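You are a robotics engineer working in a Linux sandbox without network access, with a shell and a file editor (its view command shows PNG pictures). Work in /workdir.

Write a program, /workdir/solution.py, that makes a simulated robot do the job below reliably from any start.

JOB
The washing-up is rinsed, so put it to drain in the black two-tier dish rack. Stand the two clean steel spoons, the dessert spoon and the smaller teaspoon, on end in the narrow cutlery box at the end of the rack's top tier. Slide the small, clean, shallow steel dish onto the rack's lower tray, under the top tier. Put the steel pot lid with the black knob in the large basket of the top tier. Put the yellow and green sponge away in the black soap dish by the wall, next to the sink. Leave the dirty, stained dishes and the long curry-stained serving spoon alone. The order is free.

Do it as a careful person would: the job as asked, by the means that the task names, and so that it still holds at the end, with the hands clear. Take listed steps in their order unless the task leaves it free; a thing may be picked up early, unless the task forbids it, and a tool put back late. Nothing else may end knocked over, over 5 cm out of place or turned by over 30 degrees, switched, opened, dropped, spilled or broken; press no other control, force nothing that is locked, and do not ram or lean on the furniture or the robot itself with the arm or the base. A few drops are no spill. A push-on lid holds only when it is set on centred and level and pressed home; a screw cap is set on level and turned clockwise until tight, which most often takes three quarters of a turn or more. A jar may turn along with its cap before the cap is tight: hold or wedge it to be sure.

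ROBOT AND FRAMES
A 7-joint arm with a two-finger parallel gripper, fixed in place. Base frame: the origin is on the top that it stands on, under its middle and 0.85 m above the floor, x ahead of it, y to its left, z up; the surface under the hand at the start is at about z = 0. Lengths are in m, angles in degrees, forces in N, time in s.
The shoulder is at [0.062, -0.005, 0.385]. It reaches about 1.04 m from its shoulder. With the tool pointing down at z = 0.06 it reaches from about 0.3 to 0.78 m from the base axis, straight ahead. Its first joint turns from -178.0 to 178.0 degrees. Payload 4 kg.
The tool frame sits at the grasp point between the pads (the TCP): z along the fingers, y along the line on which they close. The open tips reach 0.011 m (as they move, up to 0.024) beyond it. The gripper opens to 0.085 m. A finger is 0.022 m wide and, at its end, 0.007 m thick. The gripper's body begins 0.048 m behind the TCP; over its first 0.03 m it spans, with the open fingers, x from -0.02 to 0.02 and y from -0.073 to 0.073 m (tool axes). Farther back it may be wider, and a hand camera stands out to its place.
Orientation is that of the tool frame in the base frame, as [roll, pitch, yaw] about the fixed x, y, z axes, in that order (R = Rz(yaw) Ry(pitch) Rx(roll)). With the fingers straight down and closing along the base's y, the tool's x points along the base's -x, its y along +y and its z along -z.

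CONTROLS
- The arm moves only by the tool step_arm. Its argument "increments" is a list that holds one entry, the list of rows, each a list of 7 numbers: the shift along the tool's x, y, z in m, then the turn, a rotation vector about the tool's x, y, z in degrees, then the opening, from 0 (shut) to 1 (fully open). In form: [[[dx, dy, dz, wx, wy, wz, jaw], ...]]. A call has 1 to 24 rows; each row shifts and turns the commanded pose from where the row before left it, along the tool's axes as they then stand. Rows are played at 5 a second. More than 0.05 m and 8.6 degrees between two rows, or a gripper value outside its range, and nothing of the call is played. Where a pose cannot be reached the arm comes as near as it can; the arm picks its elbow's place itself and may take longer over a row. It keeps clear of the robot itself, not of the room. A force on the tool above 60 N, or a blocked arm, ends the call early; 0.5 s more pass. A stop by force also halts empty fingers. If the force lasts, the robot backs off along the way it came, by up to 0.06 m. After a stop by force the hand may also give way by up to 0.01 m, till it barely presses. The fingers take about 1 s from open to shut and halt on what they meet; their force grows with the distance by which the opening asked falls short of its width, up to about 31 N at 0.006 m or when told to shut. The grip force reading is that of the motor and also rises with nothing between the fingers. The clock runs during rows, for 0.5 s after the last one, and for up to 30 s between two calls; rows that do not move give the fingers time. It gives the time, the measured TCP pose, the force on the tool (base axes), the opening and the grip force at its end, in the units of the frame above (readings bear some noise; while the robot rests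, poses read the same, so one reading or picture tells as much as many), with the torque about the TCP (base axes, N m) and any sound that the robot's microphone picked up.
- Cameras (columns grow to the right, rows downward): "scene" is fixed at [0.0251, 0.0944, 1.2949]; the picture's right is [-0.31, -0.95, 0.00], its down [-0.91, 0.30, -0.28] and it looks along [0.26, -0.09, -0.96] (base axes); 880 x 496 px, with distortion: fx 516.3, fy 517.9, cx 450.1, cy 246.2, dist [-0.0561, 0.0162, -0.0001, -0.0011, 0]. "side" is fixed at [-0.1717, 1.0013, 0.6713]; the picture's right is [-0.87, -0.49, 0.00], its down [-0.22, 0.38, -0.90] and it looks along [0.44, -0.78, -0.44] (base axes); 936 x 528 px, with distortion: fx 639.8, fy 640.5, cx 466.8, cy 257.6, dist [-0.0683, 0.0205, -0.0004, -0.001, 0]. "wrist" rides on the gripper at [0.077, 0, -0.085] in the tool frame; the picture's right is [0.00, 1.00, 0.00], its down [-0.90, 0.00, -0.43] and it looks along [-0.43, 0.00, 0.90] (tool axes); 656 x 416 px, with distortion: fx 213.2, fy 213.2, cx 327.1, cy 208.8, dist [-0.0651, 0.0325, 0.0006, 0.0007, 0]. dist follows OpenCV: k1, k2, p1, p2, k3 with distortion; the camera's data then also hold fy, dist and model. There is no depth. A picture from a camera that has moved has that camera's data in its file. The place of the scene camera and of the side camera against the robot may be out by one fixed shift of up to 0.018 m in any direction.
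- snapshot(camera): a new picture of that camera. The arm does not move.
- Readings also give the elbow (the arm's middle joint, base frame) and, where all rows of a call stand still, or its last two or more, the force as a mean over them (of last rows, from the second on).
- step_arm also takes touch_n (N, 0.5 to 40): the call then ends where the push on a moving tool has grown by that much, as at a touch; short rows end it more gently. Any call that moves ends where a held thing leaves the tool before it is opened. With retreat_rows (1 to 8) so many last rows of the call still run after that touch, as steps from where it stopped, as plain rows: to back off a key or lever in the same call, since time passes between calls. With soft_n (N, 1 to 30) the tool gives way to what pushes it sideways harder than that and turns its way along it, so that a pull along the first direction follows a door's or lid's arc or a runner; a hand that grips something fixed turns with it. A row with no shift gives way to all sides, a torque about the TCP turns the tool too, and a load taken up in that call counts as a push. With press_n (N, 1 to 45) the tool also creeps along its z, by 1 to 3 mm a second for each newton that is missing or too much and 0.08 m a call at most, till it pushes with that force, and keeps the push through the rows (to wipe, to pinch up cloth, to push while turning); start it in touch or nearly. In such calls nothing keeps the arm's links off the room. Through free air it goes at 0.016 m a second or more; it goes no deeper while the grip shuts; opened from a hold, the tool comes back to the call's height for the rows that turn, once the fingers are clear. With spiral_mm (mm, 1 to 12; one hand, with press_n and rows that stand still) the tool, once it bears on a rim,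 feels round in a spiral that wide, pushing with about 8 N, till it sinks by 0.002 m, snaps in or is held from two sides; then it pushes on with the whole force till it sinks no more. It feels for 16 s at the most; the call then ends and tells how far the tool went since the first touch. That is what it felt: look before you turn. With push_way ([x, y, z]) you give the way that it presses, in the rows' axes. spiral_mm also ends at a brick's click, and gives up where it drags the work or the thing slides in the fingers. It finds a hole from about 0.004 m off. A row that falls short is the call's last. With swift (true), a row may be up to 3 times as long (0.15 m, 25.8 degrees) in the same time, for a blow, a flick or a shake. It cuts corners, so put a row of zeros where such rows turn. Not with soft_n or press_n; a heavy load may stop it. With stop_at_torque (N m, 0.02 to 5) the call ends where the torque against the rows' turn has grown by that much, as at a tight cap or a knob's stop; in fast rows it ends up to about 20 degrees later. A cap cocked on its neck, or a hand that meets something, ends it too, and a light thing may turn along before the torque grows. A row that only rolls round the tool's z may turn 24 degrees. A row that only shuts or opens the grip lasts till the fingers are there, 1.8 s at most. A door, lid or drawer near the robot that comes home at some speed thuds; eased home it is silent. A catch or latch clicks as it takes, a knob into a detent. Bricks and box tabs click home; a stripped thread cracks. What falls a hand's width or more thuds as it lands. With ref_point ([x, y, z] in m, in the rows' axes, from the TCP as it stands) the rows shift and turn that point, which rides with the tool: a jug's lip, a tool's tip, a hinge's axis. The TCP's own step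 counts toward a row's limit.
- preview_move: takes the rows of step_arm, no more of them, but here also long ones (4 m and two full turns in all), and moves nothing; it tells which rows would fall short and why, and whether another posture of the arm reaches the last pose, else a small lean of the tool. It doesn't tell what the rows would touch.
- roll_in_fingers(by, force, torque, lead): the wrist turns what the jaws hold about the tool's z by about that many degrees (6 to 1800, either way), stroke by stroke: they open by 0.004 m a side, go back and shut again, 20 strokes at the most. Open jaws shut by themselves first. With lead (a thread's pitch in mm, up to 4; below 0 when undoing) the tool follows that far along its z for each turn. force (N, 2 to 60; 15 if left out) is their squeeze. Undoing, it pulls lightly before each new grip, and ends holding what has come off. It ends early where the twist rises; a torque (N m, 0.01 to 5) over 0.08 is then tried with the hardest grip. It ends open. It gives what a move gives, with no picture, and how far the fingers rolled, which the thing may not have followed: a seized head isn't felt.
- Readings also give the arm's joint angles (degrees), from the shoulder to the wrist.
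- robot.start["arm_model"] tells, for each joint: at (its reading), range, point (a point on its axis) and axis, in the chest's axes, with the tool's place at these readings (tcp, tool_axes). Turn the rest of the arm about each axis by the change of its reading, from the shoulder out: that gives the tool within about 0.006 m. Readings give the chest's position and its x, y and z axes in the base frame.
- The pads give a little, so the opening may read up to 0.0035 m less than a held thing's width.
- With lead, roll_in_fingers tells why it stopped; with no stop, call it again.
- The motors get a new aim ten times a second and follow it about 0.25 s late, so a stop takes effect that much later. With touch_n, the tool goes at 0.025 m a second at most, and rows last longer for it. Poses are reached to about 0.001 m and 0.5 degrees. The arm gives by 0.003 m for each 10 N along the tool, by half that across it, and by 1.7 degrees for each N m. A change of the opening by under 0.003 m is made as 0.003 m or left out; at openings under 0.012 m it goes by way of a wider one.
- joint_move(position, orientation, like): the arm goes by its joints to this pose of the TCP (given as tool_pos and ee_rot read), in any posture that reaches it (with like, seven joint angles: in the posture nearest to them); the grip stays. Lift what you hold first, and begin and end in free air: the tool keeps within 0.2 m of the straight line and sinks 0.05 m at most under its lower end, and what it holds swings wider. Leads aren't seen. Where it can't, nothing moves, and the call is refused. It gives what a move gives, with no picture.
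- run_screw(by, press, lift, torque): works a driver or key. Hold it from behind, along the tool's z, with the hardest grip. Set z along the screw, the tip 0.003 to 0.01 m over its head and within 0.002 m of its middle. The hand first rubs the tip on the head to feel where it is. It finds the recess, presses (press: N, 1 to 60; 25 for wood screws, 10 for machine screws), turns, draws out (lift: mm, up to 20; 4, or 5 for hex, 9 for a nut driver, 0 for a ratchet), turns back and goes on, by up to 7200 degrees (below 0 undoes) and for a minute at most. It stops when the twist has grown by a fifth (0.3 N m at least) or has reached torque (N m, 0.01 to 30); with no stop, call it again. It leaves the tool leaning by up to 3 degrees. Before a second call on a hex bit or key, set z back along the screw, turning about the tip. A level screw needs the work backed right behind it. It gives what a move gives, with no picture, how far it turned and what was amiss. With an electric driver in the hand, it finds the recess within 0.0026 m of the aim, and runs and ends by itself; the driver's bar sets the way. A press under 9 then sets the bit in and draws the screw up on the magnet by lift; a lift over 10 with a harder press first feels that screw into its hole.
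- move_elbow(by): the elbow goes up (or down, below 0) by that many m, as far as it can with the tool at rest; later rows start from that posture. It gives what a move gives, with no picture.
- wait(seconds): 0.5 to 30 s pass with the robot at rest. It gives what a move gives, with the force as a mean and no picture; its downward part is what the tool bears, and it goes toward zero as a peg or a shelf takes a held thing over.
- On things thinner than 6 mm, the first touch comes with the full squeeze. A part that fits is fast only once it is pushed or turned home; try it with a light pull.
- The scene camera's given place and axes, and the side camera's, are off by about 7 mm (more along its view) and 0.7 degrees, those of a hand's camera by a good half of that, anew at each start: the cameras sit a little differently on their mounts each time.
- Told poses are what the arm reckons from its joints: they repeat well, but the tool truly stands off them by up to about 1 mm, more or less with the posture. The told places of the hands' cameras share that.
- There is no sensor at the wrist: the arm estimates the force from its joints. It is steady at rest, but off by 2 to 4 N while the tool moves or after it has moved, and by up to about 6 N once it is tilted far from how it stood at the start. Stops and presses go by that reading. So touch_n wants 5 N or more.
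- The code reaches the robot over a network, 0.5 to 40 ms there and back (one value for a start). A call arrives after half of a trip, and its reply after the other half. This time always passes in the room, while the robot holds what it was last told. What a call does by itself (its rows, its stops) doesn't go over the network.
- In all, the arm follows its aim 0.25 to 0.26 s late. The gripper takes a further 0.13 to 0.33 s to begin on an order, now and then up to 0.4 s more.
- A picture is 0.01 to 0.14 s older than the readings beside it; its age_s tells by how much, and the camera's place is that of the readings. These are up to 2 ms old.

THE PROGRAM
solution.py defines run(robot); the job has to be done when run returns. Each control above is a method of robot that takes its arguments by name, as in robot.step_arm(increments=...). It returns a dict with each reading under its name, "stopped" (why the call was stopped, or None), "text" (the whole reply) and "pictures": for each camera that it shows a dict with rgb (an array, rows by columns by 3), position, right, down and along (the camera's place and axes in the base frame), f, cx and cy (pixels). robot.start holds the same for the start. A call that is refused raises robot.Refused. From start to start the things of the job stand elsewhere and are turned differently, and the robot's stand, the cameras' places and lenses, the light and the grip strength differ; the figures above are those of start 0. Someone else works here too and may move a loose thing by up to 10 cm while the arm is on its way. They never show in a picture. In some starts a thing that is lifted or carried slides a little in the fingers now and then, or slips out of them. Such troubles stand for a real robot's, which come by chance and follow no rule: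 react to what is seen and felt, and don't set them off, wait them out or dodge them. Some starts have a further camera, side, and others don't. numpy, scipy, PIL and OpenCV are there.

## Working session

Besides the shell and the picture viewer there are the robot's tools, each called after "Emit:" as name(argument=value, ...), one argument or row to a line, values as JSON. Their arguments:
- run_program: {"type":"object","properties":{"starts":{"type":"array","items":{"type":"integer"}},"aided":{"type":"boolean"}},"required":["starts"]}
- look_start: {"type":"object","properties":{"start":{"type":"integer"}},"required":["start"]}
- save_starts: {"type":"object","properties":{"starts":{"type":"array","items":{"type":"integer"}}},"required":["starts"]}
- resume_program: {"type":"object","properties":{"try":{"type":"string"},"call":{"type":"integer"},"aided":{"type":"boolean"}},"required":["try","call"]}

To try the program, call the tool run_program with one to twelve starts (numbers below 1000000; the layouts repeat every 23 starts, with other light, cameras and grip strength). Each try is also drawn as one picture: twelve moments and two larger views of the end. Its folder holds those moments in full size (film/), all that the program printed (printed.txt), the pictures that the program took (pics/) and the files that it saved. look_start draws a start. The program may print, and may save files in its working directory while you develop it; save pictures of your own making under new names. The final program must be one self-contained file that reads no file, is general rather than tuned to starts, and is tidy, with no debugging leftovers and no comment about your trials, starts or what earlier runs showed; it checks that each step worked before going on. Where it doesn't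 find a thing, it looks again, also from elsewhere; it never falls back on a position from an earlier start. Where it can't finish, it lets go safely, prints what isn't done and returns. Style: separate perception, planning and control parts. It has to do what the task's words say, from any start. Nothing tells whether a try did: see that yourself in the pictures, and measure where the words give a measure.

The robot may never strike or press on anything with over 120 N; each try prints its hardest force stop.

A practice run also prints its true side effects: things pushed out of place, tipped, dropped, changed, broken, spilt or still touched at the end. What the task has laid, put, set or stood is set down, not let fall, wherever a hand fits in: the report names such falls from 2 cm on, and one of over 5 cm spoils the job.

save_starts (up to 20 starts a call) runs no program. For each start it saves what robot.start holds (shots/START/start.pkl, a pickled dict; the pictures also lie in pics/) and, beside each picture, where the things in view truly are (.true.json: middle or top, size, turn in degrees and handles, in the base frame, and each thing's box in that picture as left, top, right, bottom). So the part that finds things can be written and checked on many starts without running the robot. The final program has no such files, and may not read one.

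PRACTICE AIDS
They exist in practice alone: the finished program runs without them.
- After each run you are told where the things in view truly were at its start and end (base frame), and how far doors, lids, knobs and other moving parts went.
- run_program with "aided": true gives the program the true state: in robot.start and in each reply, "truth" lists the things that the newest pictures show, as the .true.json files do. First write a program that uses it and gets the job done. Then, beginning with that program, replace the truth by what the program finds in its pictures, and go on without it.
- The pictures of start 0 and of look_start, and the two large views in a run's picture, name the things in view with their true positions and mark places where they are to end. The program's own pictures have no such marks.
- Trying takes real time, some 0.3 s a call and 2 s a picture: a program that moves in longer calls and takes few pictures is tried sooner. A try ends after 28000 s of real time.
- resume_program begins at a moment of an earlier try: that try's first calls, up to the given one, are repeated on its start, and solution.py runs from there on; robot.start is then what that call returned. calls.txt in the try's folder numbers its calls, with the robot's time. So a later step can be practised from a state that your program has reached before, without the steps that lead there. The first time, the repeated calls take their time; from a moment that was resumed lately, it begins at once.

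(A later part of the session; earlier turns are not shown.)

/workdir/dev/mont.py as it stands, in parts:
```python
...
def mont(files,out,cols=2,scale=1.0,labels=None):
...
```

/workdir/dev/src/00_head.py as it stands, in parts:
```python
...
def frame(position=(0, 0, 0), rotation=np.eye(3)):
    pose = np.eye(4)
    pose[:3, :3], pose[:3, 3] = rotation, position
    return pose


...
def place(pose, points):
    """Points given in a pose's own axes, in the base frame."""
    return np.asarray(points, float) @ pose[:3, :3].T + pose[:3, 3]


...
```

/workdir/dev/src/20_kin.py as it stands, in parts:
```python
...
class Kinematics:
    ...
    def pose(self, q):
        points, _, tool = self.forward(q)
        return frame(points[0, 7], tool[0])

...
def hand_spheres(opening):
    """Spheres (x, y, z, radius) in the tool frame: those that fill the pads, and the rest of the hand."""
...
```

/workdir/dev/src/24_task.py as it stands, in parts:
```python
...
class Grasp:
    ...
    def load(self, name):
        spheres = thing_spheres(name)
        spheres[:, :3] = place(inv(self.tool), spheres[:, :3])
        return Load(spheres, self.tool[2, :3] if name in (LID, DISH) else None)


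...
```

```bash
cd /workdir; cat dev/src/24_task.py
```

```text
# Planning: grasps and places ----------------------------------------------------------------------

def room_solids(back, right):
    """The counter and what is fixed to the walls, given the x of the back wall and the y of the right one."""
    corner = flat(back, right)
    return [box("counter", corner, (-3, 3), (-3, 3), (-1, 0)),
            box("wall", corner, (0, 1), (-3, 3), (0, 2)),
            box("wall", corner, (-3, 3), (-1, 0.005), (0, 2)),
            box("wall fittings", corner, (-0.755, -0.445), (-1, 0.02), (0.25, 0.57)),
            box("tap", corner, (-1.4, -1.0), (0, 0.245), (0, 0.45)),
            box("shelf", corner, (-0.33, 0), (0.685, 3), (0.675, 1)),
            box("shelf", corner, (-0.145, 0), (0.795, 3), (0.59, 1))]


def soap_solids(soap):
    return [box("soap dish", soap, (-0.157, 0.157), (-0.1, 0.1), (0, 0.05)),
            drum("bottle", place(soap, (-0.064, -0.013, 0)), 0.03, 0, 0.17)]


def rack_solids(rack):
    length = (-0.246, 0.246)
    solids = [box("tier floor", rack, (-0.119, 0.119), length, (0.175, TIER_FLOOR)),
              box("tray floor", rack, (-0.14, 0.14), length, (0, TRAY_FLOOR)),
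              box("ribs", rack, (-0.045, 0.045), (-0.22, 0.12), (TIER_FLOOR, RIB_TOP)),
              box("rack", rack, (-0.13, 0.13), (DIVIDER - 0.007, DIVIDER), (TIER_FLOOR, 0.271))]
    for s in (-1, 1):
        solids += [box("rack", rack, (s * 0.122, s * 0.128), length, (0.175, 0.22)),
                   box("rack", rack, (s * 0.126, s * 0.133), length, (0.21, RACK_TOP)),
                   box("rack", rack, (s * 0.13, s * 0.146), length, (0.252, RACK_TOP)),
                   box("rack", rack, (-0.146, 0.146), (s * 0.223, s * 0.246), (0, 0.22)),
                   box("rack", rack, (-0.146, 0.146), (s * 0.228, s * 0.246), (0.21, RACK_TOP)),
                   box("tray rim", rack, (s * 0.129, s * 0.146), length, (0, 0.047))]
    return solids


def thing_solids(name, pose):
    """The room that a thing takes up where it lies."""
    z = pose[2, 3]
    if name == LID:
        return [drum(name, pose[:3, 3], LID_RADIUS, z, z + 0.012), drum(name, pose[:3, 3], 0.07, z, z + 0.022),
                drum(name, pose[:3, 3], 0.021, z, z + LID_HEIGHT)]
    if name == DISH:
        return [drum(name, pose[:3, 3], DISH_RADIUS, z, z + DISH_HEIGHT)]
    if name == SPONGE:
        return [Solid(name, pose, np.divide(SPONGE_SIZE[:2], 2), z, z + SPONGE_SIZE[2])]
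    n = SPOON_LENGTH[name]
    if abs(pose[2, 0]) > 0.5:
        shaft = place(pose, np.outer(np.linspace(-0.5, 0.3, 7), n * X))
        return [drum(name, p, 0.011, p[2] - 0.025, p[2] + 0.003) for p in shaft]
    return [box(name, pose, (-0.5 * n, 0.2 * n), (-0.03 * n, 0.03 * n), (z, z + 0.09 * n)),
            box(name, pose, (0.2 * n, 0.5 * n), (-0.1 * n, 0.1 * n), (z, z + 0.08 * n))]


def thing_spheres(name):
    """Spheres (x, y, z, radius) that outline a thing in its own frame."""
    def ring(radius, z, size, count):
        angles = np.arange(count) * 2 * np.pi / count
        return [((radius - size) * np.cos(a), (radius - size) * np.sin(a), z, size) for a in angles]

    if name == LID:
        return np.array(ring(LID_RADIUS, 0.007, 0.007, 30) + ring(0.06, 0.01, 0.01, 10))
    if name == DISH:
        return np.array(ring(DISH_RADIUS, 0.025, 0.005, 14) + ring(0.04, 0.005, 0.005, 14))
    if name == SPONGE:
        return np.array([(x, y, z, 0.008) for x in np.linspace(-0.038, 0.038, 4)
                         for y in (-0.023, 0, 0.023) for z in (0.008, 0.024)])
    shape = SPOON_SHAPE * SPOON_LENGTH[name]
    edge = [(x, side * max(half - 0.003, 0), z, 0.003) for x, half, z in shape for side in (-1, 1)]
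    return np.array(edge + [(0.33 * SPOON_LENGTH[name], 0, 0.008, 0.008)])


@dataclass
class World:
    """What is known of the kitchen: the walls, the rack, the soap dish, the things and other clutter."""
    back: float = 0.74
    right: float = -0.38
    rack: np.ndarray = None
    soap: np.ndarray = None
    things: dict = field(default_factory=dict)
    stowed: dict = field(default_factory=dict)
    clutter: list = field(default_factory=list)

    def solids(self):
        solids = room_solids(self.back, self.right) + self.clutter
        if self.rack is None:
            solids.append(box("rack", np.eye(4), (0.36, 1), (-1, 0.13), (0, 0.28)))
        else:
            solids += rack_solids(self.rack)
        if self.soap is None:
            solids.append(box("soap dish", np.eye(4), (-0.2, 0.25), (-1, -0.17), (0, 0.18)))
            solids += room_solids(self.back, self.right - 0.07)
        else:
            solids += soap_solids(self.soap)
        for name, pose in {**self.things, **self.stowed}.items():
            solids += thing_solids(name, pose)
        return solids


@dataclass
class Grasp:
    """The tool's pose in a thing's frame, the openings before and in the grip, and how awkward it is.
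    Grasps of the same kind differ only by a turn that leaves the thing looking the same."""
    tool: np.ndarray
    opening: float
    closed: float
    cost: float = 0.0
    kind: tuple = ()

    def load(self, name):
        spheres = thing_spheres(name)
        spheres[:, :3] = place(inv(self.tool), spheres[:, :3])
        return Load(spheres, self.tool[2, :3] if name in (LID, DISH) else None)


def pinch(spot, orientation, depth, lowest=None, opening=0.0):
    """The tool's pose with the point that lies `depth` along it at a spot. With `lowest`, the pose is
    lifted or lowered so that the lowest corner of the fingertips is at that height."""
    tool = shift(*spot) @ orientation @ shift(z=-depth)
    if lowest is not None:
        corners = [(x, y * (opening / 2 + 0.005), fingertip(opening)) for x in (-0.011, 0.011) for y in (-1, 1)]
        tool = raised(tool, lowest - place(tool, corners)[:, 2].min())
    return tool


SPOON_GRIP = {TEASPOON: -0.32, SPOON: -0.18}
SPOON_WAYS = [(180, -30), (180, -20), (180, -40)]


def grasps(name, only_to_move=False):
    """Ways to take a thing. More of them will do where it is only to be moved on the counter."""
    found = []
    if name == LID:
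        for heading, tilt in itertools.product(range(0, 360, 30), (0, -15, -30, -45)):
            tool = pinch((0, 0, KNOB_LEVEL), hand(heading, tilt), 0.008)
            found.append(Grasp(tool, 0.07, 0, abs(tilt) / 10, (tilt,)))
    elif name == DISH:
        for heading, side, tilt in itertools.product(range(0, 360, 20), (-1, 1), (0, -25) if only_to_move else (50,)):
            tool = pinch((0, side * 0.042, 0.027), hand(0, tilt, -side * 10), 0.009 if tilt > 0 else 0.006)
            tool = turn(Z, heading) @ raised(tool, 0.002 * (tilt > 0))
            found.append(Grasp(tool, 0.026, 0, abs(tilt) / 25, (tilt, side)))
    elif name == SPONGE:
        for end, tilt, bank, skew in itertools.product((0, 180), (0, -15, 15, -30, 30, -45, -60),
                                                       (0, -12, 12), (0, -15, 15)):
            tool = pinch((0, 0, 0.016), hand(end + skew, tilt, bank), 0.006, 0.002, 0.06)
            cost = abs(tilt) / 30 + abs(bank) / 8 + abs(skew) / 10
            found.append(Grasp(tool, FULL_OPENING, 0.035, cost, (tilt, bank, skew)))
    else:
        spot = ((-0.1 if only_to_move else SPOON_GRIP[name]) * SPOON_LENGTH[name], 0, 0)
        ways = (itertools.product((0, 180), (0, -15, 15, -30, 30, -45), (0, -10, 10, -20, 20)) if only_to_move
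                else [(*way, bank) for way in SPOON_WAYS for bank in (0, -6, 6)])
        for heading, tilt, bank in ways:
            cost = abs(bank) / 5 + abs(abs(tilt) - 28 * (not only_to_move)) / 20
            tool = pinch(spot, hand(heading, tilt, bank), 0.02, 0.0003, 0.022)
            found.append(Grasp(tool, 0.022, 0, cost, (heading, tilt, bank)))
    return sorted(found, key=lambda grasp: grasp.cost)


@dataclass
class Berth:
    """The poses that a thing passes on its way to rest, and the solids that it may touch there."""
    way: list
    rests_on: tuple
    cost: float = 0.0


def leaning_spoon(name, rack, x):
    """The way of a spoon into the cutlery box. It stands on its bowl, square to the end wall, and leans
    on it with its hollow side: that keeps its weight near its foot, so that the foot does not slide."""
    height, foot, gap = RACK_TOP - TIER_FLOOR, 0.03, 0.007
    tip = SPOON_SHAPE[-1] * [1, 0, 1] * SPOON_LENGTH[name]
    lean = np.degrees(np.arctan2(foot - gap, height))
    rest = rack @ flat(x, BOX_END - foot, 90, TIER_FLOOR) @ turn(Y, 90 + lean) @ shift(*-tip)
    inward = frame(-0.012 * rack[:3, 1]) @ rest
    return [raised(inward, height + 0.03), raised(inward, 0.035), raised(rest, 0.018), rest]


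def berths(name, grasp, world):
    """Ways to put a thing where the job wants it, when it is held in a certain grasp."""
    found, rack = [], world.rack
    held_yaw = yaw_of(grasp.tool @ hand())
    if name == LID:
        for heading in range(0, 360, 30):
            rest = rack @ flat(0, BASKET_MIDDLE, heading - held_yaw, RIB_TOP)
            found.append(Berth([raised(rest, 0.1), rest], ("ribs",)))
    elif name == DISH:
        for depth, y, heading in itertools.product((-0.066, -0.072, -0.078), np.arange(-0.16, 0.17, 0.02),
                                                   range(-45, 46, 15)):
            rest = rack @ flat(depth, y, heading - held_yaw, TRAY_FLOOR)
            back, out = -(rest @ grasp.tool)[:3, 2], -rack[:3, 0]
            offsets = (0.05 * back + 0.03 * out + 0.01 * Z, 0.028 * back, 0.008 * back, 0 * back)
            found.append(Berth([frame(offset) @ rest for offset in offsets], ("tray floor", "tray rim"),
                               -300 * (depth + 0.066) + abs(heading) / 45))
    elif name == SPONGE:
        for end, skew in itertools.product((0, 180), (0, -15, 15, -30, 30, 90)):
            rest = world.soap @ flat(0.038, 0, end + skew, 0.016)
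            found.append(Berth([raised(rest, 0.065), rest], ("soap dish",), abs(skew) / 30))
    else:
        for x in np.arange(-0.093, 0.08, 0.012):
            cost = 40 * abs(x + (0.093 if name == TEASPOON else 0.021))
            found.append(Berth(leaning_spoon(name, rack, x), ("tier floor",), cost))
    return sorted(found, key=lambda berth: berth.cost)


def stages(name, pose, world):
    """Places on the open counter where a thing can be laid to be taken anew, the nearest first."""
    found = []
    turns = range(0, 360, 30) if name in (SPONGE, TEASPOON, SPOON) else (0,)
    for x, y, by in itertools.product(np.arange(0.28, 0.55, 0.065), np.arange(0.25, 0.52, 0.065), turns):
        rest = flat(x, y, yaw_of(pose) + by)
        cost = 5 * np.linalg.norm(rest[:3, 3] - pose[:3, 3]) + min(by, 360 - by) / 90
        found.append(Berth([raised(rest, 0.06), rest], ("counter",), cost))
    return sorted(found, key=lambda berth: berth.cost)


def pick_poses(name, pose, grasp):
    """The tool above the thing, and in the grip."""
    grip = pose @ grasp.tool
    return [raised(grip, 0.07), grip]


def berth_poses(berth, grasp):
    """The tool along the way to the thing's rest, and then drawn back from it."""
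    poses = [pose @ grasp.tool for pose in berth.way]
    return poses + [poses[-1] @ shift(z=-0.045)]


class Strategy:
    """Chooses grasps and places that the arm can reach without touching anything else."""
    CLOSE_MARGIN = 0.004

    def __init__(self, planner, world):
        self.planner, self.world = planner, world

    def gap(self, poses, spheres, skip=()):
        """The least gap between the room and spheres that ride on the tool through the poses."""
        at_end = self.planner.hand_gap(poses[-1:], spheres, skip).min()
        if at_end < 0:
            return at_end
        way = [poses[0]] + [p for a, b in zip(poses, poses[1:]) for p in between(a, b)]
        return self.planner.hand_gap(way, spheres, skip).min()

    def judge(self, poses, opening, start, skip, pads_skip):
        """The cost of taking the hand through the poses, or None if it cannot be done."""
        pads, body = hand_spheres(opening)
        gap = self.gap(poses[:-1] if len(poses) > 2 else poses, body, skip)
        if gap > self.CLOSE_MARGIN:
            gap = min(gap, self.gap(poses, pads, skip + pads_skip))
        if gap <= self.CLOSE_MARGIN:
            return None
        postures = self.planner.entries(start, poses)[0]
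        if not len(postures):
            return None
        return 60 * max(0.015 - gap, 0) + 0.25 * self.planner.effort(start, postures[:1])[0] + 1 / len(postures)

    def viewpoint(self, eye, heading, start):
        """A tool pose in free air that puts the camera at a point, or near it, and has it look down."""
        spheres = np.vstack(hand_spheres(FULL_OPENING))
        toward = unit((np.array([0.35, 0.3, 0]) - eye) * [1, 1, 0])
        for by, aside, tilt in itertools.product((0, 0.03, 0.06, 0.1), (0, 25, -25, 60, -60), (-12, 5, -25)):
            pose = shift(*(eye + by * toward)) @ hand(heading + aside, tilt) @ shift(*-CAMERA_SPOT)
            if self.planner.hand_gap([pose], spheres)[0] > 0.035 and len(self.planner.entries(start, [pose])[0]):
                return pose
        return None

    def pick_cost(self, name, pose, grasp, start):
        return self.judge(pick_poses(name, pose, grasp), grasp.opening, start, (name,), ("counter",))

    def berth_cost(self, name, berth, grasp, start):
        poses = berth_poses(berth, grasp)
        margin = 0.03 if "counter" in berth.rests_on else 0.001
        if self.gap(poses[:-1], grasp.load(name).spheres, (name, *berth.rests_on)) < margin:
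            return None
        return self.judge(poses, grasp.opening, start, (name,), berth.rests_on)

    @staticmethod
    def best(options, extra_cost, patience=1.0):
        """The option with the least total cost. Options come cheapest first, and those that cost more
        than `patience` above the first one that will do are not tried."""
        best, least, limit = None, np.inf, np.inf
        for option in options:
            if option.cost > min(limit, least):
                break
            extra = extra_cost(option)
            if extra is not None:
                limit = min(limit, option.cost + patience)
                if option.cost + extra < least:
                    best, least = option, option.cost + extra
        return best

    def berth(self, name, grasp, start, patience=1.0):
        """The best way to put a thing away in a certain grasp, if there is any."""
        return self.best(berths(name, grasp, self.world), lambda b: self.berth_cost(name, b, grasp, start), patience)

    def final_grasp(self, name, pose, start, known):
        """The best grasp with which the thing can be both taken and put away."""
        def cost(grasp):
            if known.get(grasp.kind) is False:
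                return None
            extra = self.pick_cost(name, pose, grasp, start)
            if extra is not None and grasp.kind not in known:
                known[grasp.kind] = self.berth(name, grasp, start, patience=-1) is not None
            return extra if known.get(grasp.kind) else None

        return self.best(grasps(name), cost)

    def plan(self, name, start):
        """A grasp for a thing and, if it must first be laid elsewhere on the counter, the way there."""
        pose, known = self.world.things[name], {}
        grasp = self.final_grasp(name, pose, start, known)
        if grasp is not None:
            return grasp, None
        grasp = self.best(grasps(name, only_to_move=True), lambda g: self.pick_cost(name, pose, g, start))
        if grasp is None:
            return None, None

        def cost(stage):
            extra = self.berth_cost(name, stage, grasp, start)
            if extra is None:
                return None
            then = self.final_grasp(name, stage.way[-1], start, known)
            return None if then is None else extra + 2 * then.cost

        stage = self.best(stages(name, pose, self.world), cost, patience=0.5)
        return (grasp, stage) if stage is not None else (None, None)
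```

```bash
cd /workdir; cat dev/devlib.py dev/devcls.py dev/a2.py; cat dev/cam.py dev/cal.py dev/mont.py
```

```text
import pickle
np.set_printoptions(precision=4,suppress=True,linewidth=170)
NAMES={LID:'pot lid',DISH:'steel chutney dish',SPONGE:'sponge',TEASPOON:'teaspoon',SPOON:'spoon'}
def truth_pose(T,n):
    t=T[NAMES[n]]; y=t.get('yaw')
    if y is None:
        k=np.array(t['corners']);e=max([k[1]-k[0],k[2]-k[1]],key=lambda v:np.hypot(*v[:2]));y=np.degrees(np.arctan2(e[1],e[0]))
    return flat(*t['centre'][:2],0 if n in(LID,DISH) else y)
def truth_world(T,W=None):
    W=W or World()
    tray=T['dish rack lower tray']['top']; soap=T['black soap dish']; sx,sy=(soap['top'][:2] if 'top' in soap else np.add(soap['centre'][:2],(0.008,-0.001)))
    room=flat(sx-0.055,sy+0.284); W.rack=flat(*tray[:2]); W.soap=flat(sx-0.008,sy+0.001); W.back=0.805+room[0,3]; W.right=-0.395+room[1,3]
    W.clutter=[box('dirty',room,(0.36,0.8),(0.68,1.5),(0,0.045)),box('dirty',room,(0.2,0.8),(0.88,1.5),(0,0.15))]
    for n in NAMES:
        if NAMES[n] in T and n not in W.stowed and T[NAMES[n]]['centre'][2]<0.035: W.things[n]=truth_pose(T,n)
    return W
def tb(g):
    R=(g.tool@hand())[:3,:3]; e=Rot.from_matrix(R).as_euler('ZXY',degrees=True); return tuple(int(round(v)) for v in (e[0],-e[2],e[1]))
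GRIP_WIDTH = {LID: (0.015, 0.045), DISH: (0.0005, 0.015), SPONGE: (0.02, 0.06), TEASPOON: (0.0012, 0.015), SPOON: (0.002, 0.015)}
START0={'chest position': [0.0, 0.0002, 0.3847], 'arm_model': {'at': [18.51, 20.61, -20.95, 79.87, 7.33, 80.91, 140.65], 'range': [[-175.0, 175.0], [-126.0, 126.0], [-175.0, 175.0], [2.0, 145.0], [-175.0, 175.0], [-117.0, 117.0], [-175.0, 175.0]], 'point': [[0.06, 0.0, -0.1283], [0.0617, -0.0051, 0.0], [0.134, 0.0124, 0.1969], [0.2003, 0.0408, 0.3947], [0.3554, 0.1764, 0.3623], [0.4361, 0.2429, 0.3455], [0.4359, 0.2429, 0.178]], 'axis': [[0.0, 0.0, 1.0], [-0.3174, 0.9483, 0.0], [-0.3339, -0.1117, -0.936], [-0.6137, 0.7794, 0.1259], [-0.763, -0.6265, 0.159], [-0.6346, 0.7729, 0.0], [0.0008, 0.0007, 1.0]], 'slides': [False, False, False, False, False, False, False], 'tcp': [0.4358, 0.2428, 0.036], 'tool_axes': [[-1.0, -0.0007, 0.0008], [-0.0008, 1.0, -0.0007], [-0.0008, -0.0007, -1.0]]}}
class Dev:
    def __init__(s,robot):
        s.r=robot; s.K=Kinematics(robot.start if 'arm_model' in robot.start else START0); s.P=Planner(s.K); s.a=Arm(robot,s.P); s.shots=[]; s.T={}
        s.upd(robot.start); s.W=truth_world(s.T); s.P.solids=s.W.solids(); s.S=Strategy(s.P,s.W)
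    def upd(s,o):
        for t in o.get('truth') or []: s.T[t['name']]=dict(t,at=o.get('time',-1))
    def sync(s): truth_world(s.T,s.W); s.P.solids=s.W.solids()
    def shot(s,cam='wrist',tag=''):
        o=s.r.snapshot(camera=cam); s.upd(o)
        s.shots.append(dict(pic=o['pictures'][cam],tag=tag,cam=cam,pose=s.a.pose.copy(),truth=o.get('truth'),w=s.a.width)); return o
    QUIET=False
    def say(s,tag,n=None):
        if s.QUIET: return
        o=s.a.reply; s.upd(o); x=''
        if n:
            t=s.T[NAMES[n]]; x=f"| {t['centre']} inhand {np.round(place(inv(s.a.pose),t['centre'])*1000).astype(int)} yaw {t.get('yaw')} tilt {t.get('tilt')}"+('' if t['at']>=o['time'] else ' OLD')
        print(f"{tag:9s} t{o['time']:.0f}",o['tool_pos'],'F',o['wrist_force'],'w',o['grip_width'],o['gripper_force'],(o['stopped'] or '')[:40],o.get('sound',''),x)
    def dump(s): pickle.dump(s.shots,open('shots.pkl','wb'))
    def pick(s,n):
        a=s.a
        for k in range(3):
            s.sync(); g,st=s.S.plan(n,a.joints); pose=s.W.things[n]
            print(n,'grasp',tb(g),'stage' if st else '')
            hover,grip=pick_poses(n,pose,g)
            a.reach(hover,grip); s.shot('wrist','hover '+n); s.sync()
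            if np.abs(s.W.things[n]-pose)[:3,3].max()<0.003: break
            print('MOVED',pose[:2,3],s.W.things[n][:2,3])
        a.opening=g.opening
        if n in SPOON_LENGTH:
            a.glide(raised(grip,0.008),touch=6); a.glide(raised(grip,-0.006),step=0.002,touch=5); s.say('touch')
            print('   touch dz',(a.pose[2,3]-grip[2,3]).round(4))
        else: a.glide(grip,touch=6)
        s.say('at',n); a.set_opening(g.closed,2); s.say('shut',n)
        del s.W.things[n]; s.P.solids=s.W.solids(); a.load=g.load(n)
        a.glide(hover,step=0.015); s.shot('wrist','held '+n); s.say('lifted',n)
        print('   width',a.width,a.stopped); return g,st
    def put(s,n,g,b):
        a=s.a; poses=berth_poses(b,g); rest=poses[-2]
        r=inv(s.W.rack)@b.way[-1]; print('   berth',r[:3,3],'tool z',rest[:3,2].round(2))
        a.reach(*poses); s.say('above',n)
        ok=a.glide(*poses[1:-2],raised(rest,0.006),touch=6); s.say('near',n)
        if ok: a.glide(raised(rest,-0.01),step=0.002,touch=5); s.say('touch',n)
        print('   dz',(a.pose[2,3]-rest[2,3]).round(4)); a.glide(raised(a.pose,0.001))
        s.shot('wrist','down '+n)
        a.set_opening(g.opening,3); a.load=Load(); s.say('open',n)
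        a.glide(a.aim@shift(z=-0.045),step=0.01); s.say('back',n)
        if n==DISH: a.glide(poses[0],step=0.01)
        s.shot('wrist','after '+n); s.say('after',n)
    def do(s,n):
        for k in range(3):
            g,st=s.pick(n)
            s.put(n,g,st or (b:=s.S.berth(n,g,s.a.joints)))
            if st is None:
                s.W.stowed[n]=b.way[-1]; s.P.solids=s.W.solids(); return
RACK_VIEWS=[(0.6,-0.16,0.6,180),(0.55,0.02,0.55,-110)]
SOAP_VIEWS=[(0.2,-0.24,0.42,-150),(0.08,-0.25,0.42,-150)]
COUNTER_VIEWS=[(0.3,0.26,0.3,-100),(0.46,0.27,0.3,-130),(0.65,0.28,0.3,180),(0.66,0.5,0.3,-150),(0.5,0.46,0.3,160),(0.52,0.66,0.3,-140),(0.31,0.62,0.3,180),(0.17,0.43,0.3,-170)]
class Dev2(Dev):
    def line(s,tag,n):
        s.upd(s.a.reply); t=s.T[NAMES[n]]; a=s.a
        old='' if t['at']>=a.reply['time']-0.01 else ' OLD'
        print(f"  {tag:7s} t{a.reply['time']:.0f} w{a.width:.4f} inhand {np.round(place(inv(a.pose),t['centre'])*1000).astype(int)} at {t['centre']} yaw {t.get('yaw')} tilt {t.get('tilt')}{old}",(a.stopped or '')[:60],a.reply.get('sound') or '')
    def views(s,vs,tag):
        for *eye,h in vs:
            p=s.S.viewpoint(np.array(eye),h,s.a.joints)
            if p is None: print('no view',eye); continue
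            s.a.reach(p); s.shot('wrist',tag)
    def check(s,n,tag):
        s.line(tag,n)
        if s.a.width<GRIP_WIDTH[n][0] or (n==SPONGE and 'left' in (s.a.stopped or '')): raise Trouble('lost')
    def pick(s,n):
        a=s.a
        for k in range(4):
            s.sync(); g,st=s.S.plan(n,a.joints); pose=s.W.things[n]
            if g is None: raise Trouble('no plan')
            print(n,'grasp',tb(g),'stage' if st else '')
            hover,grip=pick_poses(n,pose,g)
            a.reach(hover,grip); s.shot('wrist','hover '+n); s.sync()
            if np.abs(s.W.things[n]-pose)[:3,3].max()<0.003: break
            print('MOVED on the way',pose[:2,3],s.W.things[n][:2,3])
        a.opening=g.opening
        if n in SPOON_LENGTH:
            if a.glide(raised(grip,0.006),touch=6): a.glide(raised(grip,-0.005),step=0.0015,touch=5)
        else: a.glide(grip,touch=6)
        s.line('at',n); s.shot('wrist','at '+n); s.sync()
        if np.abs(s.W.things[n]-pose)[:3,3].max()>0.004:
            print('MOVED in descent',pose[:2,3],s.W.things[n][:2,3]); a.glide(hover); raise Trouble('moved')
        a.set_opening(g.closed,2); s.line('shut',n)
        del s.W.things[n]; s.P.solids=s.W.solids(); a.load=g.load(n)
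        a.glide(hover,step=0.015); s.check(n,'lifted'); s.shot('wrist','held '+n)
        return g,st
    def put(s,n,g,b):
        a=s.a; poses=berth_poses(b,g); rest=poses[-2]
        swing=a.swing
        def sw(q): swing(q); s.check(n,'swing')
        a.swing=sw
        try: a.reach(*poses)
        finally: del a.swing
        s.shot('wrist','above '+n); box_='tier floor' in b.rests_on
        ok=a.glide(*poses[1:-2],raised(rest,0.012),touch=6); s.check(n,'near')
        if ok: a.glide(raised(rest,0.003 if box_ and n==TEASPOON else -0.01),step=0.0015,touch=5); s.check(n,'touch')
        print('   dz',(a.pose[2,3]-rest[2,3]).round(4))
        if a.stopped: a.glide(raised(a.pose,0.001))
        s.shot('wrist','down '+n)
        a.set_opening(g.opening,5); a.load=Load(); s.line('open',n)
        a.glide(a.aim@shift(z=-0.045),step=0.01)
        if n==DISH: a.glide(poses[0],step=0.01)
        s.line('after',n); a.set_opening(FULL_OPENING) if n!=DISH else 0; s.shot('wrist','after '+n)
    def do(s,n):
        for k in range(5):
            try:
                g,st=s.pick(n); b=st or s.S.berth(n,g,s.a.joints)
                s.put(n,g,b)
                if st is None:
                    s.W.stowed[n]=b.way[-1]; s.P.solids=s.W.solids(); return
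            except Trouble as e:
                a=s.a; print('TROUBLE',e,'|',a.reply['text'][:300].replace('\n',' ') if str(e)=='lost' else ''); a.load=Load(); a.set_opening(0.05,3); s.shot('wrist','lost '+n); s.shot('scene','lost '+n); s.line('lies',n); s.sync()
                if n not in s.W.things or str(e)=='no plan': return
def run(robot):
    d=Dev2(robot)
    try:
        d.views(RACK_VIEWS,'rack'); d.views(SOAP_VIEWS,'soap'); d.views(COUNTER_VIEWS,'counter')
        for n in (LID,DISH,SPONGE,TEASPOON,SPOON): d.do(n)
        d.views(RACK_VIEWS[::-1],'end')
    finally: d.dump()
import numpy as np,cv2,json,pickle
class Cam:
    def __init__(s,p):
        s.rgb=p.get('rgb'); s.c=np.array(p['position'],float); s.A=np.array([p['right'],p['down'],p['along']],float)
        s.K=np.array([[p['f'],0,p['cx']],[0,p.get('fy',p['f']),p['cy']],[0,0,1.]]); s.d=np.array(p.get('dist',[0]*5),float)
    def proj(s,P):
        P=np.asarray(P,float); q=(P-s.c)@s.A.T; z=np.maximum(q[...,2],1e-6); x=q[...,0]/z;y=q[...,1]/z
        r2=x*x+y*y;k1,k2,p1,p2,k3=s.d; g=1+k1*r2+k2*r2*r2+k3*r2**3
        return np.stack([(x*g+2*p1*x*y+p2*(r2+2*x*x))*s.K[0,0]+s.K[0,2],(y*g+p1*(r2+2*y*y)+2*p2*x*y)*s.K[1,1]+s.K[1,2]],-1)
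    def ray(s,uv):
        n=cv2.undistortPointsIter(np.array(uv,float).reshape(-1,1,2),s.K,s.d,None,None,(3,50,1e-9)).reshape(-1,2)
        d=np.c_[n,np.ones(len(n))]@s.A; return d/np.linalg.norm(d,axis=1,keepdims=True)
    def hit(s,uv,z=0,axis=2):
        d=s.ray(uv); return s.c+d*((z-s.c[axis])/d[:,axis])[:,None]
    def ortho(s,x0,x1,y0,y1,z,res,img=None):
        X,Y=np.meshgrid(np.arange(x1,x0,-res),np.arange(y1,y0,-res),indexing='ij')
        uv=s.proj(np.stack([X,Y,np.full_like(X,z)],-1)).astype(np.float32)
        return cv2.remap(s.rgb if img is None else img,uv[...,0],uv[...,1],cv2.INTER_LINEAR)
def load(f):
    p=json.load(open(f+'.json')); p['rgb']=cv2.imread(f+'.png')[...,::-1].copy(); return Cam(p)
def tri(obs):
    A=np.zeros((3,3));b=np.zeros(3);L=[]
    for c,uv in obs:
        d=c.ray(uv)[0];M=np.eye(3)-np.outer(d,d);A+=M;b+=M@c.c;L.append((M,c.c))
    P=np.linalg.solve(A,b); return np.round(P,4),np.round([np.linalg.norm(M@(P-c)) for M,c in L],4)
def gam(i,g=0.55): return (255*(i/255.)**g).astype(np.uint8)
def save(f,rgb): cv2.imwrite(f,rgb[...,::-1])
import sys; sys.path.insert(0,'dev')
from cam import *
from scipy.optimize import least_squares
from scipy.spatial.transform import Rotation as Rot
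import time
def matches(cams,res=0.001,box=(0.2,0.78,0.15,0.7)):
    x0,x1,y0,y1=box
    X,Y=np.meshgrid(np.arange(x1,x0,-res),np.arange(y1,y0,-res),indexing='ij'); P=np.stack([X,Y,0*X],-1)
    O=[];M=[]
    for c in cams:
        uv=c.proj(P).astype(np.float32); g=np.log(cv2.cvtColor(c.rgb,cv2.COLOR_RGB2GRAY).astype(np.float32)+8)
        o=cv2.remap(g,uv[...,0],uv[...,1],cv2.INTER_LINEAR); o=cv2.GaussianBlur(o,(0,0),1)-cv2.GaussianBlur(o,(0,0),5)
        O.append(o); M.append((uv[...,0]>2)&(uv[...,0]<653)&(uv[...,1]>2)&(uv[...,1]<240+np.clip(70-abs(uv[...,0]-327),0,1)*100)&((P-c.c)@c.A[2]>0.05))
    out=[];h=16;s=16
    for a in range(len(cams)):
      for b in range(a+1,len(cams)):
        m=cv2.erode((M[a]&M[b]).astype(np.uint8),np.ones((2*h+1,2*h+1)))
        for i in range(h+s,X.shape[0]-h-s-1,24):
          for j in range(h+s,X.shape[1]-h-s-1,24):
            if not m[i,j]: continue
            r=cv2.matchTemplate(O[b][i-h-s:i+h+s+1,j-h-s:j+h+s+1],O[a][i-h:i+h+1,j-h:j+h+1],cv2.TM_CCOEFF_NORMED)
            u,v=np.unravel_index(r.argmax(),r.shape)
            if r[u,v]<0.7 or min(u,v)==0 or max(u,v)==2*s: continue
            du=0.5*(r[u-1,v]-r[u+1,v])/(r[u-1,v]-2*r[u,v]+r[u+1,v]); dv=0.5*(r[u,v-1]-r[u,v+1])/(r[u,v-1]-2*r[u,v]+r[u,v+1])
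            out.append((a,b,cams[a].proj(P[i,j]),cams[b].proj(P[i,j]-res*np.array([u+du-s,v+dv-s,0]))))
    return out
def fit(cams,m,intr=False,z=False):
    a=np.array([k[0] for k in m]);b=np.array([k[1] for k in m]);ua=np.array([k[2] for k in m]);ub=np.array([k[3] for k in m])
    C=np.array([c.c for c in cams]);A=np.array([c.A for c in cams])
    def pts(x,i,uv):
        K=cams[0].K.copy();d=cams[0].d.copy()
        if intr: K[0,0]+=x[7];K[1,1]+=x[7];K[0,2]+=x[8];K[1,2]+=x[9];d[0]+=x[10]
        n=cv2.undistortPointsIter(uv.reshape(-1,1,2),K,d,None,None,(3,50,1e-9)).reshape(-1,2)
        r=np.einsum('ni,nij->nj',Rot.from_rotvec(x[3:6]).apply(np.c_[n,np.ones(len(n))]),A[i]); c=C[i]+np.einsum('i,nij->nj',x[:3],A[i])
        return (c+r*(((x[6] if z else 0)-c[:,2])/r[:,2])[:,None])[:,:2]
    f=lambda x: np.r_[(pts(x,a,ua)-pts(x,b,ub)).ravel(),1e-6*x]
    r=least_squares(f,np.zeros(11),loss='cauchy',f_scale=0.0007,x_scale=[1e-3]*7+[1,1,1,.01])
    print(len(m),'before',np.median(abs(f(np.zeros(11))))*1000,'after',np.median(abs(r.fun))*1000,'t',np.round(r.x[:3]*1000,2),'r',np.round(np.degrees(r.x[3:6]),2),'z',round(r.x[6]*1000,2),np.round(r.x[7:],3))
    return r.x
def fixed(c,x):
    c=Cam(dict(position=c.c+x[:3]@c.A,right=[0]*3,down=[0]*3,along=[0]*3,f=c.K[0,0],cx=c.K[0,2],cy=c.K[1,2],dist=c.d,rgb=c.rgb)) if 0 else __import__('copy').copy(c)
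    c.c=c.c+x[:3]@c.A; c.A=Rot.from_rotvec(x[3:6]).as_matrix().T@c.A; return c
if __name__=='__main__':
    S=[s for s in pickle.load(open('runs/004_start0/shots.pkl','rb')) if s['tag']=='cal']
    cams=[Cam(s['pic']) for s in S]
    t=time.time(); m=matches(cams); print(time.time()-t)
    fit(cams,m); fit(cams,m,z=True); x=fit(cams,m,True,True)
    x=fit(cams,m); np.save('dev/he0.npy',x)
    S=pickle.load(open('runs/003_start0/shots.pkl','rb'))[:7]
    cams=[Cam(s['pic']) for s in S]; m=matches(cams); fit(cams,m)
import sys,cv2,numpy as np
def mont(files,out,cols=2,scale=1.0,labels=None):
    ims=[cv2.imread(f) if isinstance(f,str) else f for f in files]
    ims=[cv2.resize(i,None,fx=scale,fy=scale,interpolation=cv2.INTER_AREA if scale<1 else cv2.INTER_CUBIC) for i in ims]
    H=max(i.shape[0] for i in ims);W=max(i.shape[1] for i in ims)
    rows=(len(ims)+cols-1)//cols
    M=np.zeros((rows*H,cols*W,3),np.uint8)
    for k,i in enumerate(ims):
        r,c=divmod(k,cols); M[r*H:r*H+i.shape[0],c*W:c*W+i.shape[1]]=i
        if labels: cv2.putText(M,str(labels[k]),(c*W+4,r*H+16),0,0.55,(0,255,255),2)
    cv2.imwrite(out,M)
if __name__=='__main__':
    mont(sys.argv[4:],sys.argv[1],int(sys.argv[2]),float(sys.argv[3]))
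```

```bash
cd /workdir; python3 -c "
import pickle,numpy as np
for k in (1,2):
    S=pickle.load(open(f'runs/023_start{k}/shots.pkl','rb'))
    print(k,len(S),[s['tag'] for s in S])
S[0]['pic']['rgb']=None
print(S[0])
"; df -h /workdir | tail -1; du -sh runs
```

```text
1 44 ['rack', 'rack', 'soap', 'soap', 'counter', 'counter', 'counter', 'counter', 'counter', 'counter', 'counter', 'counter', 'hover pot lid', 'at pot lid', 'held pot lid', 'above pot lid', 'down pot lid', 'after pot lid', 'hover steel dish', 'at steel dish', 'held steel dish', 'above steel dish', 'down steel dish', 'after steel dish', 'hover sponge', 'at sponge', 'held sponge', 'above sponge', 'down sponge', 'after sponge', 'hover teaspoon', 'at teaspoon', 'held teaspoon', 'above teaspoon', 'down teaspoon', 'after teaspoon', 'hover dessert spoon', 'at dessert spoon', 'held dessert spoon', 'above dessert spoon', 'down dessert spoon', 'after dessert spoon', 'end', 'end']
2 76 ['rack', 'rack', 'soap', 'soap', 'counter', 'counter', 'counter', 'counter', 'counter', 'counter', 'counter', 'counter', 'hover pot lid', 'at pot lid', 'held pot lid', 'above pot lid', 'down pot lid', 'after pot lid', 'hover steel dish', 'at steel dish', 'held steel dish', 'above steel dish', 'down steel dish', 'after steel dish', 'hover sponge', 'at sponge', 'held sponge', 'above sponge', 'down sponge', 'after sponge', 'hover sponge', 'at sponge', 'held sponge', 'lost sponge', 'lost sponge', 'hover teaspoon', 'at teaspoon', 'held teaspoon', 'above teaspoon', 'down teaspoon', 'after teaspoon', 'hover teaspoon', 'at teaspoon', 'held teaspoon', 'above teaspoon', 'down teaspoon', 'after teaspoon', 'hover teaspoon', 'at teaspoon', 'held teaspoon', 'lost teaspoon', 'lost teaspoon', 'hover teaspoon', 'at teaspoon', 'held teaspoon', 'above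 teaspoon', 'down teaspoon', 'after teaspoon', 'hover teaspoon', 'at teaspoon', 'held teaspoon', 'above teaspoon', 'down teaspoon', 'after teaspoon', 'hover dessert spoon', 'at dessert spoon', 'lost dessert spoon', 'lost dessert spoon', 'hover dessert spoon', 'at dessert spoon', 'held dessert spoon', 'above dessert spoon', 'down dessert spoon', 'after dessert spoon', 'end', 'end']
{'pic': {'position': array([ 0.6005, -0.1614,  0.5992]), 'right': array([ 0.0014, -1.    , -0.0028]), 'down': array([-0.9725, -0.002 ,  0.2328]), 'along': array([-0.2329,  0.0023, -0.9725]), 'f': 213.2, 'cx': 327.1, 'cy': 208.8, 'fy': 213.2, 'dist': array([-0.0651,  0.0325,  0.0006,  0.0007,  0.    ]), 'model': 'radial', 'age_s': 0.034, 'rgb': None}, 'tag': 'rack', 'cam': 'wrist', 'pose': array([[ 0.97778175,  0.00247702,  0.20961087,  0.5424    ],
       [ 0.00170655, -0.99999111,  0.0038565 , -0.1603    ],
       [ 0.20961856, -0.0034131 , -0.97777728,  0.5007    ],
       [ 0.        ,  0.        ,  0.        ,  1.        ]]), 'truth': [{'name': 'spoon', 'centre': [0.265, 0.311, 0.009], 'size': [0.189, 0.039, 0.018], 'yaw': -170.0, 'tilt': 0, 'foot_top_z': [0.0, 0.018], 'handles': [[0.291, 0.316, 0.008]]}, {'name': 'dish rack cutlery box', 'top': [0.578, 0.039, 0.179], 'size': [0.236, 0.084], 'yaw': 180.0}, {'name': 'teaspoon', 'centre': [0.445, 0.543, 0.007], 'size': [0.14, 0.029, 0.014], 'yaw': -128.0, 'tilt': 0, 'foot_top_z': [0.0, 0.014], 'handles': [[0.457, 0.558, 0.007]]}, {'name': 'steel chutney dish', 'centre': [0.283, 0.497, 0.015], 'size': [0.092, 0.09, 0.03], 'yaw': -37.0, 'tilt': 0, 'foot_top_z': [0.0, 0.03]}, {'name': 'dish rack lower tray', 'top': [0.578, -0.138, 0.033], 'size': [0.25, 0.44], 'yaw': 180.0}, {'name': 'pot lid', 'centre': [0.682, 0.297, 0.028], 'size': [0.216, 0.216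, 0.056], 'yaw': 60.0, 'tilt': 0, 'foot_top_z': [0.0, 0.056], 'handles': [[0.682, 0.297, 0.049]]}, {'name': 'dish rack top basket', 'top': [0.578, -0.186, 0.179], 'size': [0.236, 0.34], 'yaw': 180.0}, {'name': 'sponge', 'centre': [0.71, 0.607, 0.016], 'corners': [[0.744, 0.565, 0.017], [0.762, 0.622, 0.003], [0.677, 0.649, 0.003], [0.658, 0.592, 0.003]], 'top_z': 0.032}, {'name': 'black soap dish', 'top': [0.055, -0.284, 0.004], 'size': [0.19, 0.116], 'yaw': 180.0}, {'name': 'dish rack', 'centre': [0.578, -0.138, 0.138], 'size': [0.292, 0.492, 0.269], 'yaw': 180.0, 'tilt': 0, 'foot_top_z': [0.004, 0.273]}, {'name': 'sink wall socket switch', 'centre': [0.276, -0.39, 0.31], 'handles': [[0.276, -0.385, 0.297], [0.276, -0.388, 0.325]], 'moves': 'turns', 'axis': [-1.0, 0.0, 0.0], 'pivot': [0.276, -0.392, 0.31], 'now': -7.0, 'shut_open': [-7.0, 7.0]}], 'w': 0.0853}
/dev/vda        252G  2.3G   79G   3% /
710M	runs
```

```bash
cd /workdir; python3 -c "
import pickle,sys,cv2; sys.path.insert(0,'dev')
from mont import mont
ims=[];lab=[]
for k,i in ((1,4),(2,8),(4,5),(5,8),(6,4),(3,6)):
    S=pickle.load(open(f'runs/023_start{k}/shots.pkl','rb'))
    ims.append(S[i]['pic']['rgb'][...,::-1].copy()); lab.append(f'{k}:{i}')
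mont(ims,'dev/m1.png',2,1.15,lab)
"
```

```text
(no output)
```

View /workdir/dev/m1.png

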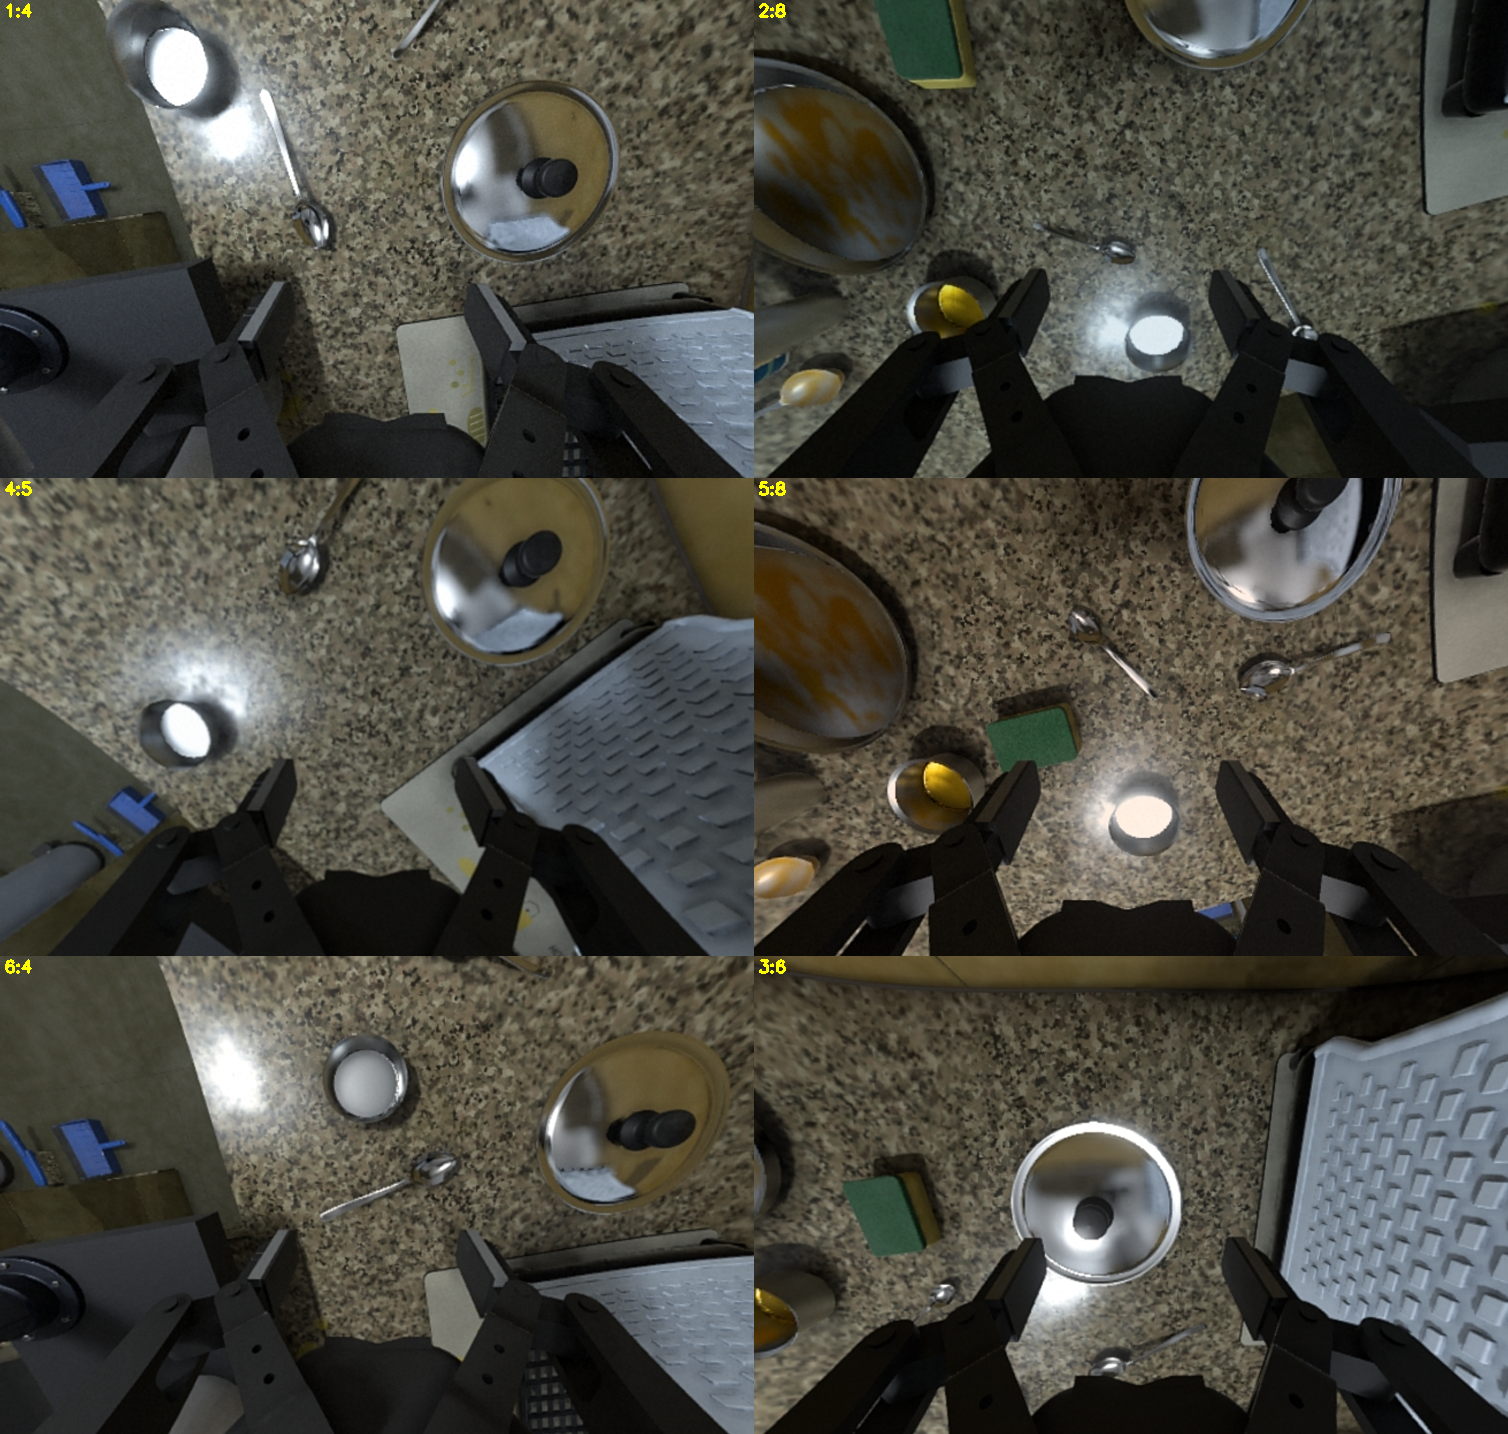

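```bash
mkdir -p /workdir/dev/p && cd /workdir && cat > dev/src/10_view.py <<'EOF'


# Perception: pictures and the counter's pattern ---------------------------------------------------

def blur(image, sigma):
    return cv2.GaussianBlur(image, (0, 0), sigma)


def sample(image, uv, outside=0.0):
    """Bilinear samples of an image at pixel positions (..., 2)."""
    at = np.asarray(uv, np.float32).reshape(-1, 2)
    padded = np.resize(at, (-(-len(at) // 1024), 1024, 2))
    values = cv2.remap(image, padded, None, cv2.INTER_LINEAR, borderValue=(outside,) * 4)
    return values.reshape(-1, *image.shape[2:])[:len(at)].reshape(*np.shape(uv)[:-1], *image.shape[2:])


def nudge(numbers):
    """The small motion that six numbers stand for: a shift and a rotation vector."""
    return frame(numbers[:3], Rot.from_rotvec(numbers[3:6]).as_matrix())


@dataclass
class Camera:
    """A camera's pose (x to the right, y down, z along its view) and lens (fx, fy, cx, cy, k1, k2, p1, p2)."""
    pose: np.ndarray
    lens: np.ndarray

    def project(self, points):
        """The pixels that show points; those behind the camera or far to its side get (-1000, -1000)."""
        fx, fy, cx, cy, k1, k2, p1, p2 = map(float, self.lens)
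        x, y, z = np.moveaxis((np.asarray(points) - self.pose[:3, 3]) @ self.pose[:3, :3], -1, 0)
        ahead = z > 0.4 * np.hypot(x, y)
        x, y = x / np.where(ahead, z, 1), y / np.where(ahead, z, 1)
        r2 = x * x + y * y
        gain = 1 + r2 * (k1 + k2 * r2) + 2 * (p1 * y + p2 * x)
        uv = np.stack([fx * (x * gain + p2 * r2) + cx, fy * (y * gain + p1 * r2) + cy], -1)
        return np.where(ahead[..., None], uv, -1000)

    def hit(self, uv, level=0.0):
        """The points at a height that pixels show."""
        fx, fy, cx, cy = self.lens[:4]
        xy = cv2.undistortPointsIter(np.array(uv, float).reshape(-1, 1, 2), np.array([[fx, 0, cx], [0, fy, cy], Z]),
                                     self.lens[4:], None, None, (cv2.TERM_CRITERIA_COUNT, 12, 0))[:, 0]
        rays = np.c_[xy, np.ones(len(xy))] @ self.pose[:3, :3].T
        return self.pose[:3, 3] + rays * (level - self.pose[2, 3]) / rays[:, 2:]

    def corrected(self, numbers):
        """The camera after a nudge and, if more numbers follow, changes of focus, centre and distortion."""
        lens = self.lens.copy()
        if len(numbers) > 6:
            lens[:6] += numbers[[6, 6, 7, 8, 9, 10]]
        return Camera(self.pose @ nudge(numbers), lens)


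class View:
    """A picture of the hand's camera. `free` marks the pixels that the hand does not cover."""

    def __init__(self, picture, tool, opening):
        axes = np.array([picture[key] for key in ("right", "down", "along")], float).T
        lens = [picture["f"], picture["fy"], picture["cx"], picture["cy"], *picture["dist"][:4]]
        self.told = self.camera = Camera(frame(picture["position"], Rot.from_matrix(axes).as_matrix()), np.array(lens))
        self.tool, self.rgb = tool, np.asarray(picture["rgb"], np.uint8)
        self.grey = np.log(cv2.cvtColor(self.rgb, cv2.COLOR_RGB2GRAY).astype(np.float32) + 8)
        self.free = np.ones(self.grey.shape, np.float32)
        pads, body = hand_spheres(opening)
        corners = np.array(list(itertools.product((-0.9, 0.9), repeat=3)))
        links = body[:16].reshape(2, 2, 4, 4)
        parts = [pads[pads[:, 1] * side > 0] for side in (-1, 1)] + [links[:, 0], links[:, 1], body[16:19]]
        for part in parts:
            part = part.reshape(-1, 1, 4)
            uv = self.told.project(place(tool, part[..., :3] + (part[..., 3:] + 0.002) * corners)).reshape(-1, 2)
            cv2.fillConvexPoly(self.free, cv2.convexHull(uv[uv[:, 0] > -1000].astype(np.int32)), 0)
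        self.free[-55:] = self.free[:2] = self.free[:, :2] = self.free[:, -2:] = 0
        self.pattern = self.weight = self.cover = None


class Plan:
    """A grid of cells on the counter; x runs down its rows and y along its columns."""
    CELL = 0.0015
    ORIGIN = np.array([-0.2, -0.46])
    SHAPE = (690, 850)

    @classmethod
    def points(cls, level=0.0, every=1):
        x, y = (o + cls.CELL * np.arange(0, n, every) for o, n in zip(cls.ORIGIN, cls.SHAPE))
        return np.stack(np.broadcast_arrays(x[:, None], y, level), -1)

    @classmethod
    def pixel(cls, points):
        return ((np.asarray(points)[..., :2] - cls.ORIGIN) / cls.CELL)[..., ::-1]

    @classmethod
    def point(cls, pixel):
        return cls.ORIGIN + cls.CELL * np.asarray(pixel)[..., ::-1]
EOF
cat > dev/p/lib.py <<'EOF'
import sys,glob,pickle,time
sys.path.insert(0,'/workdir/dev')
from mont import mont
for f in ['00_head']+sorted(x.split('/')[-1][:-3] for x in glob.glob('/workdir/dev/src/[12]*.py')):
    exec(compile(open(f'/workdir/dev/src/{f}.py').read(),f,'exec'))
exec(open('/workdir/dev/devlib.py').read())
def shots(run):
    return [s for s in pickle.load(open(glob.glob(f'/workdir/runs/{run}*/shots.pkl')[0],'rb')) if s['cam']=='wrist']
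def view(s): return View(s['pic'],s['pose'],s['w'])
def tr(s): return {t['name']:t for t in s['truth'] or []}
def u8(a,lo=0,hi=1):
    a=np.clip((a-lo)/(hi-lo)*255,0,255).astype(np.uint8)
    return a if a.ndim==3 else cv2.cvtColor(a,cv2.COLOR_GRAY2BGR)
EOF
cat > dev/p/a.py <<'EOF'
exec(open('/workdir/dev/p/lib.py').read())
S=shots('023_start1'); ims=[]
for i in (4,14,20,26,31,38):
    v=view(S[i]); im=(255*(v.rgb[...,::-1]/255)**.6).astype(np.uint8); c,_=cv2.findContours((v.free>0).astype(np.uint8),0,1); cv2.drawContours(im,c,-1,(0,0,255),1); ims.append(im)
mont(ims,'dev/m1.png',2,1.0)
EOF
python3 dev/p/a.py
```

```text
(no output)
```

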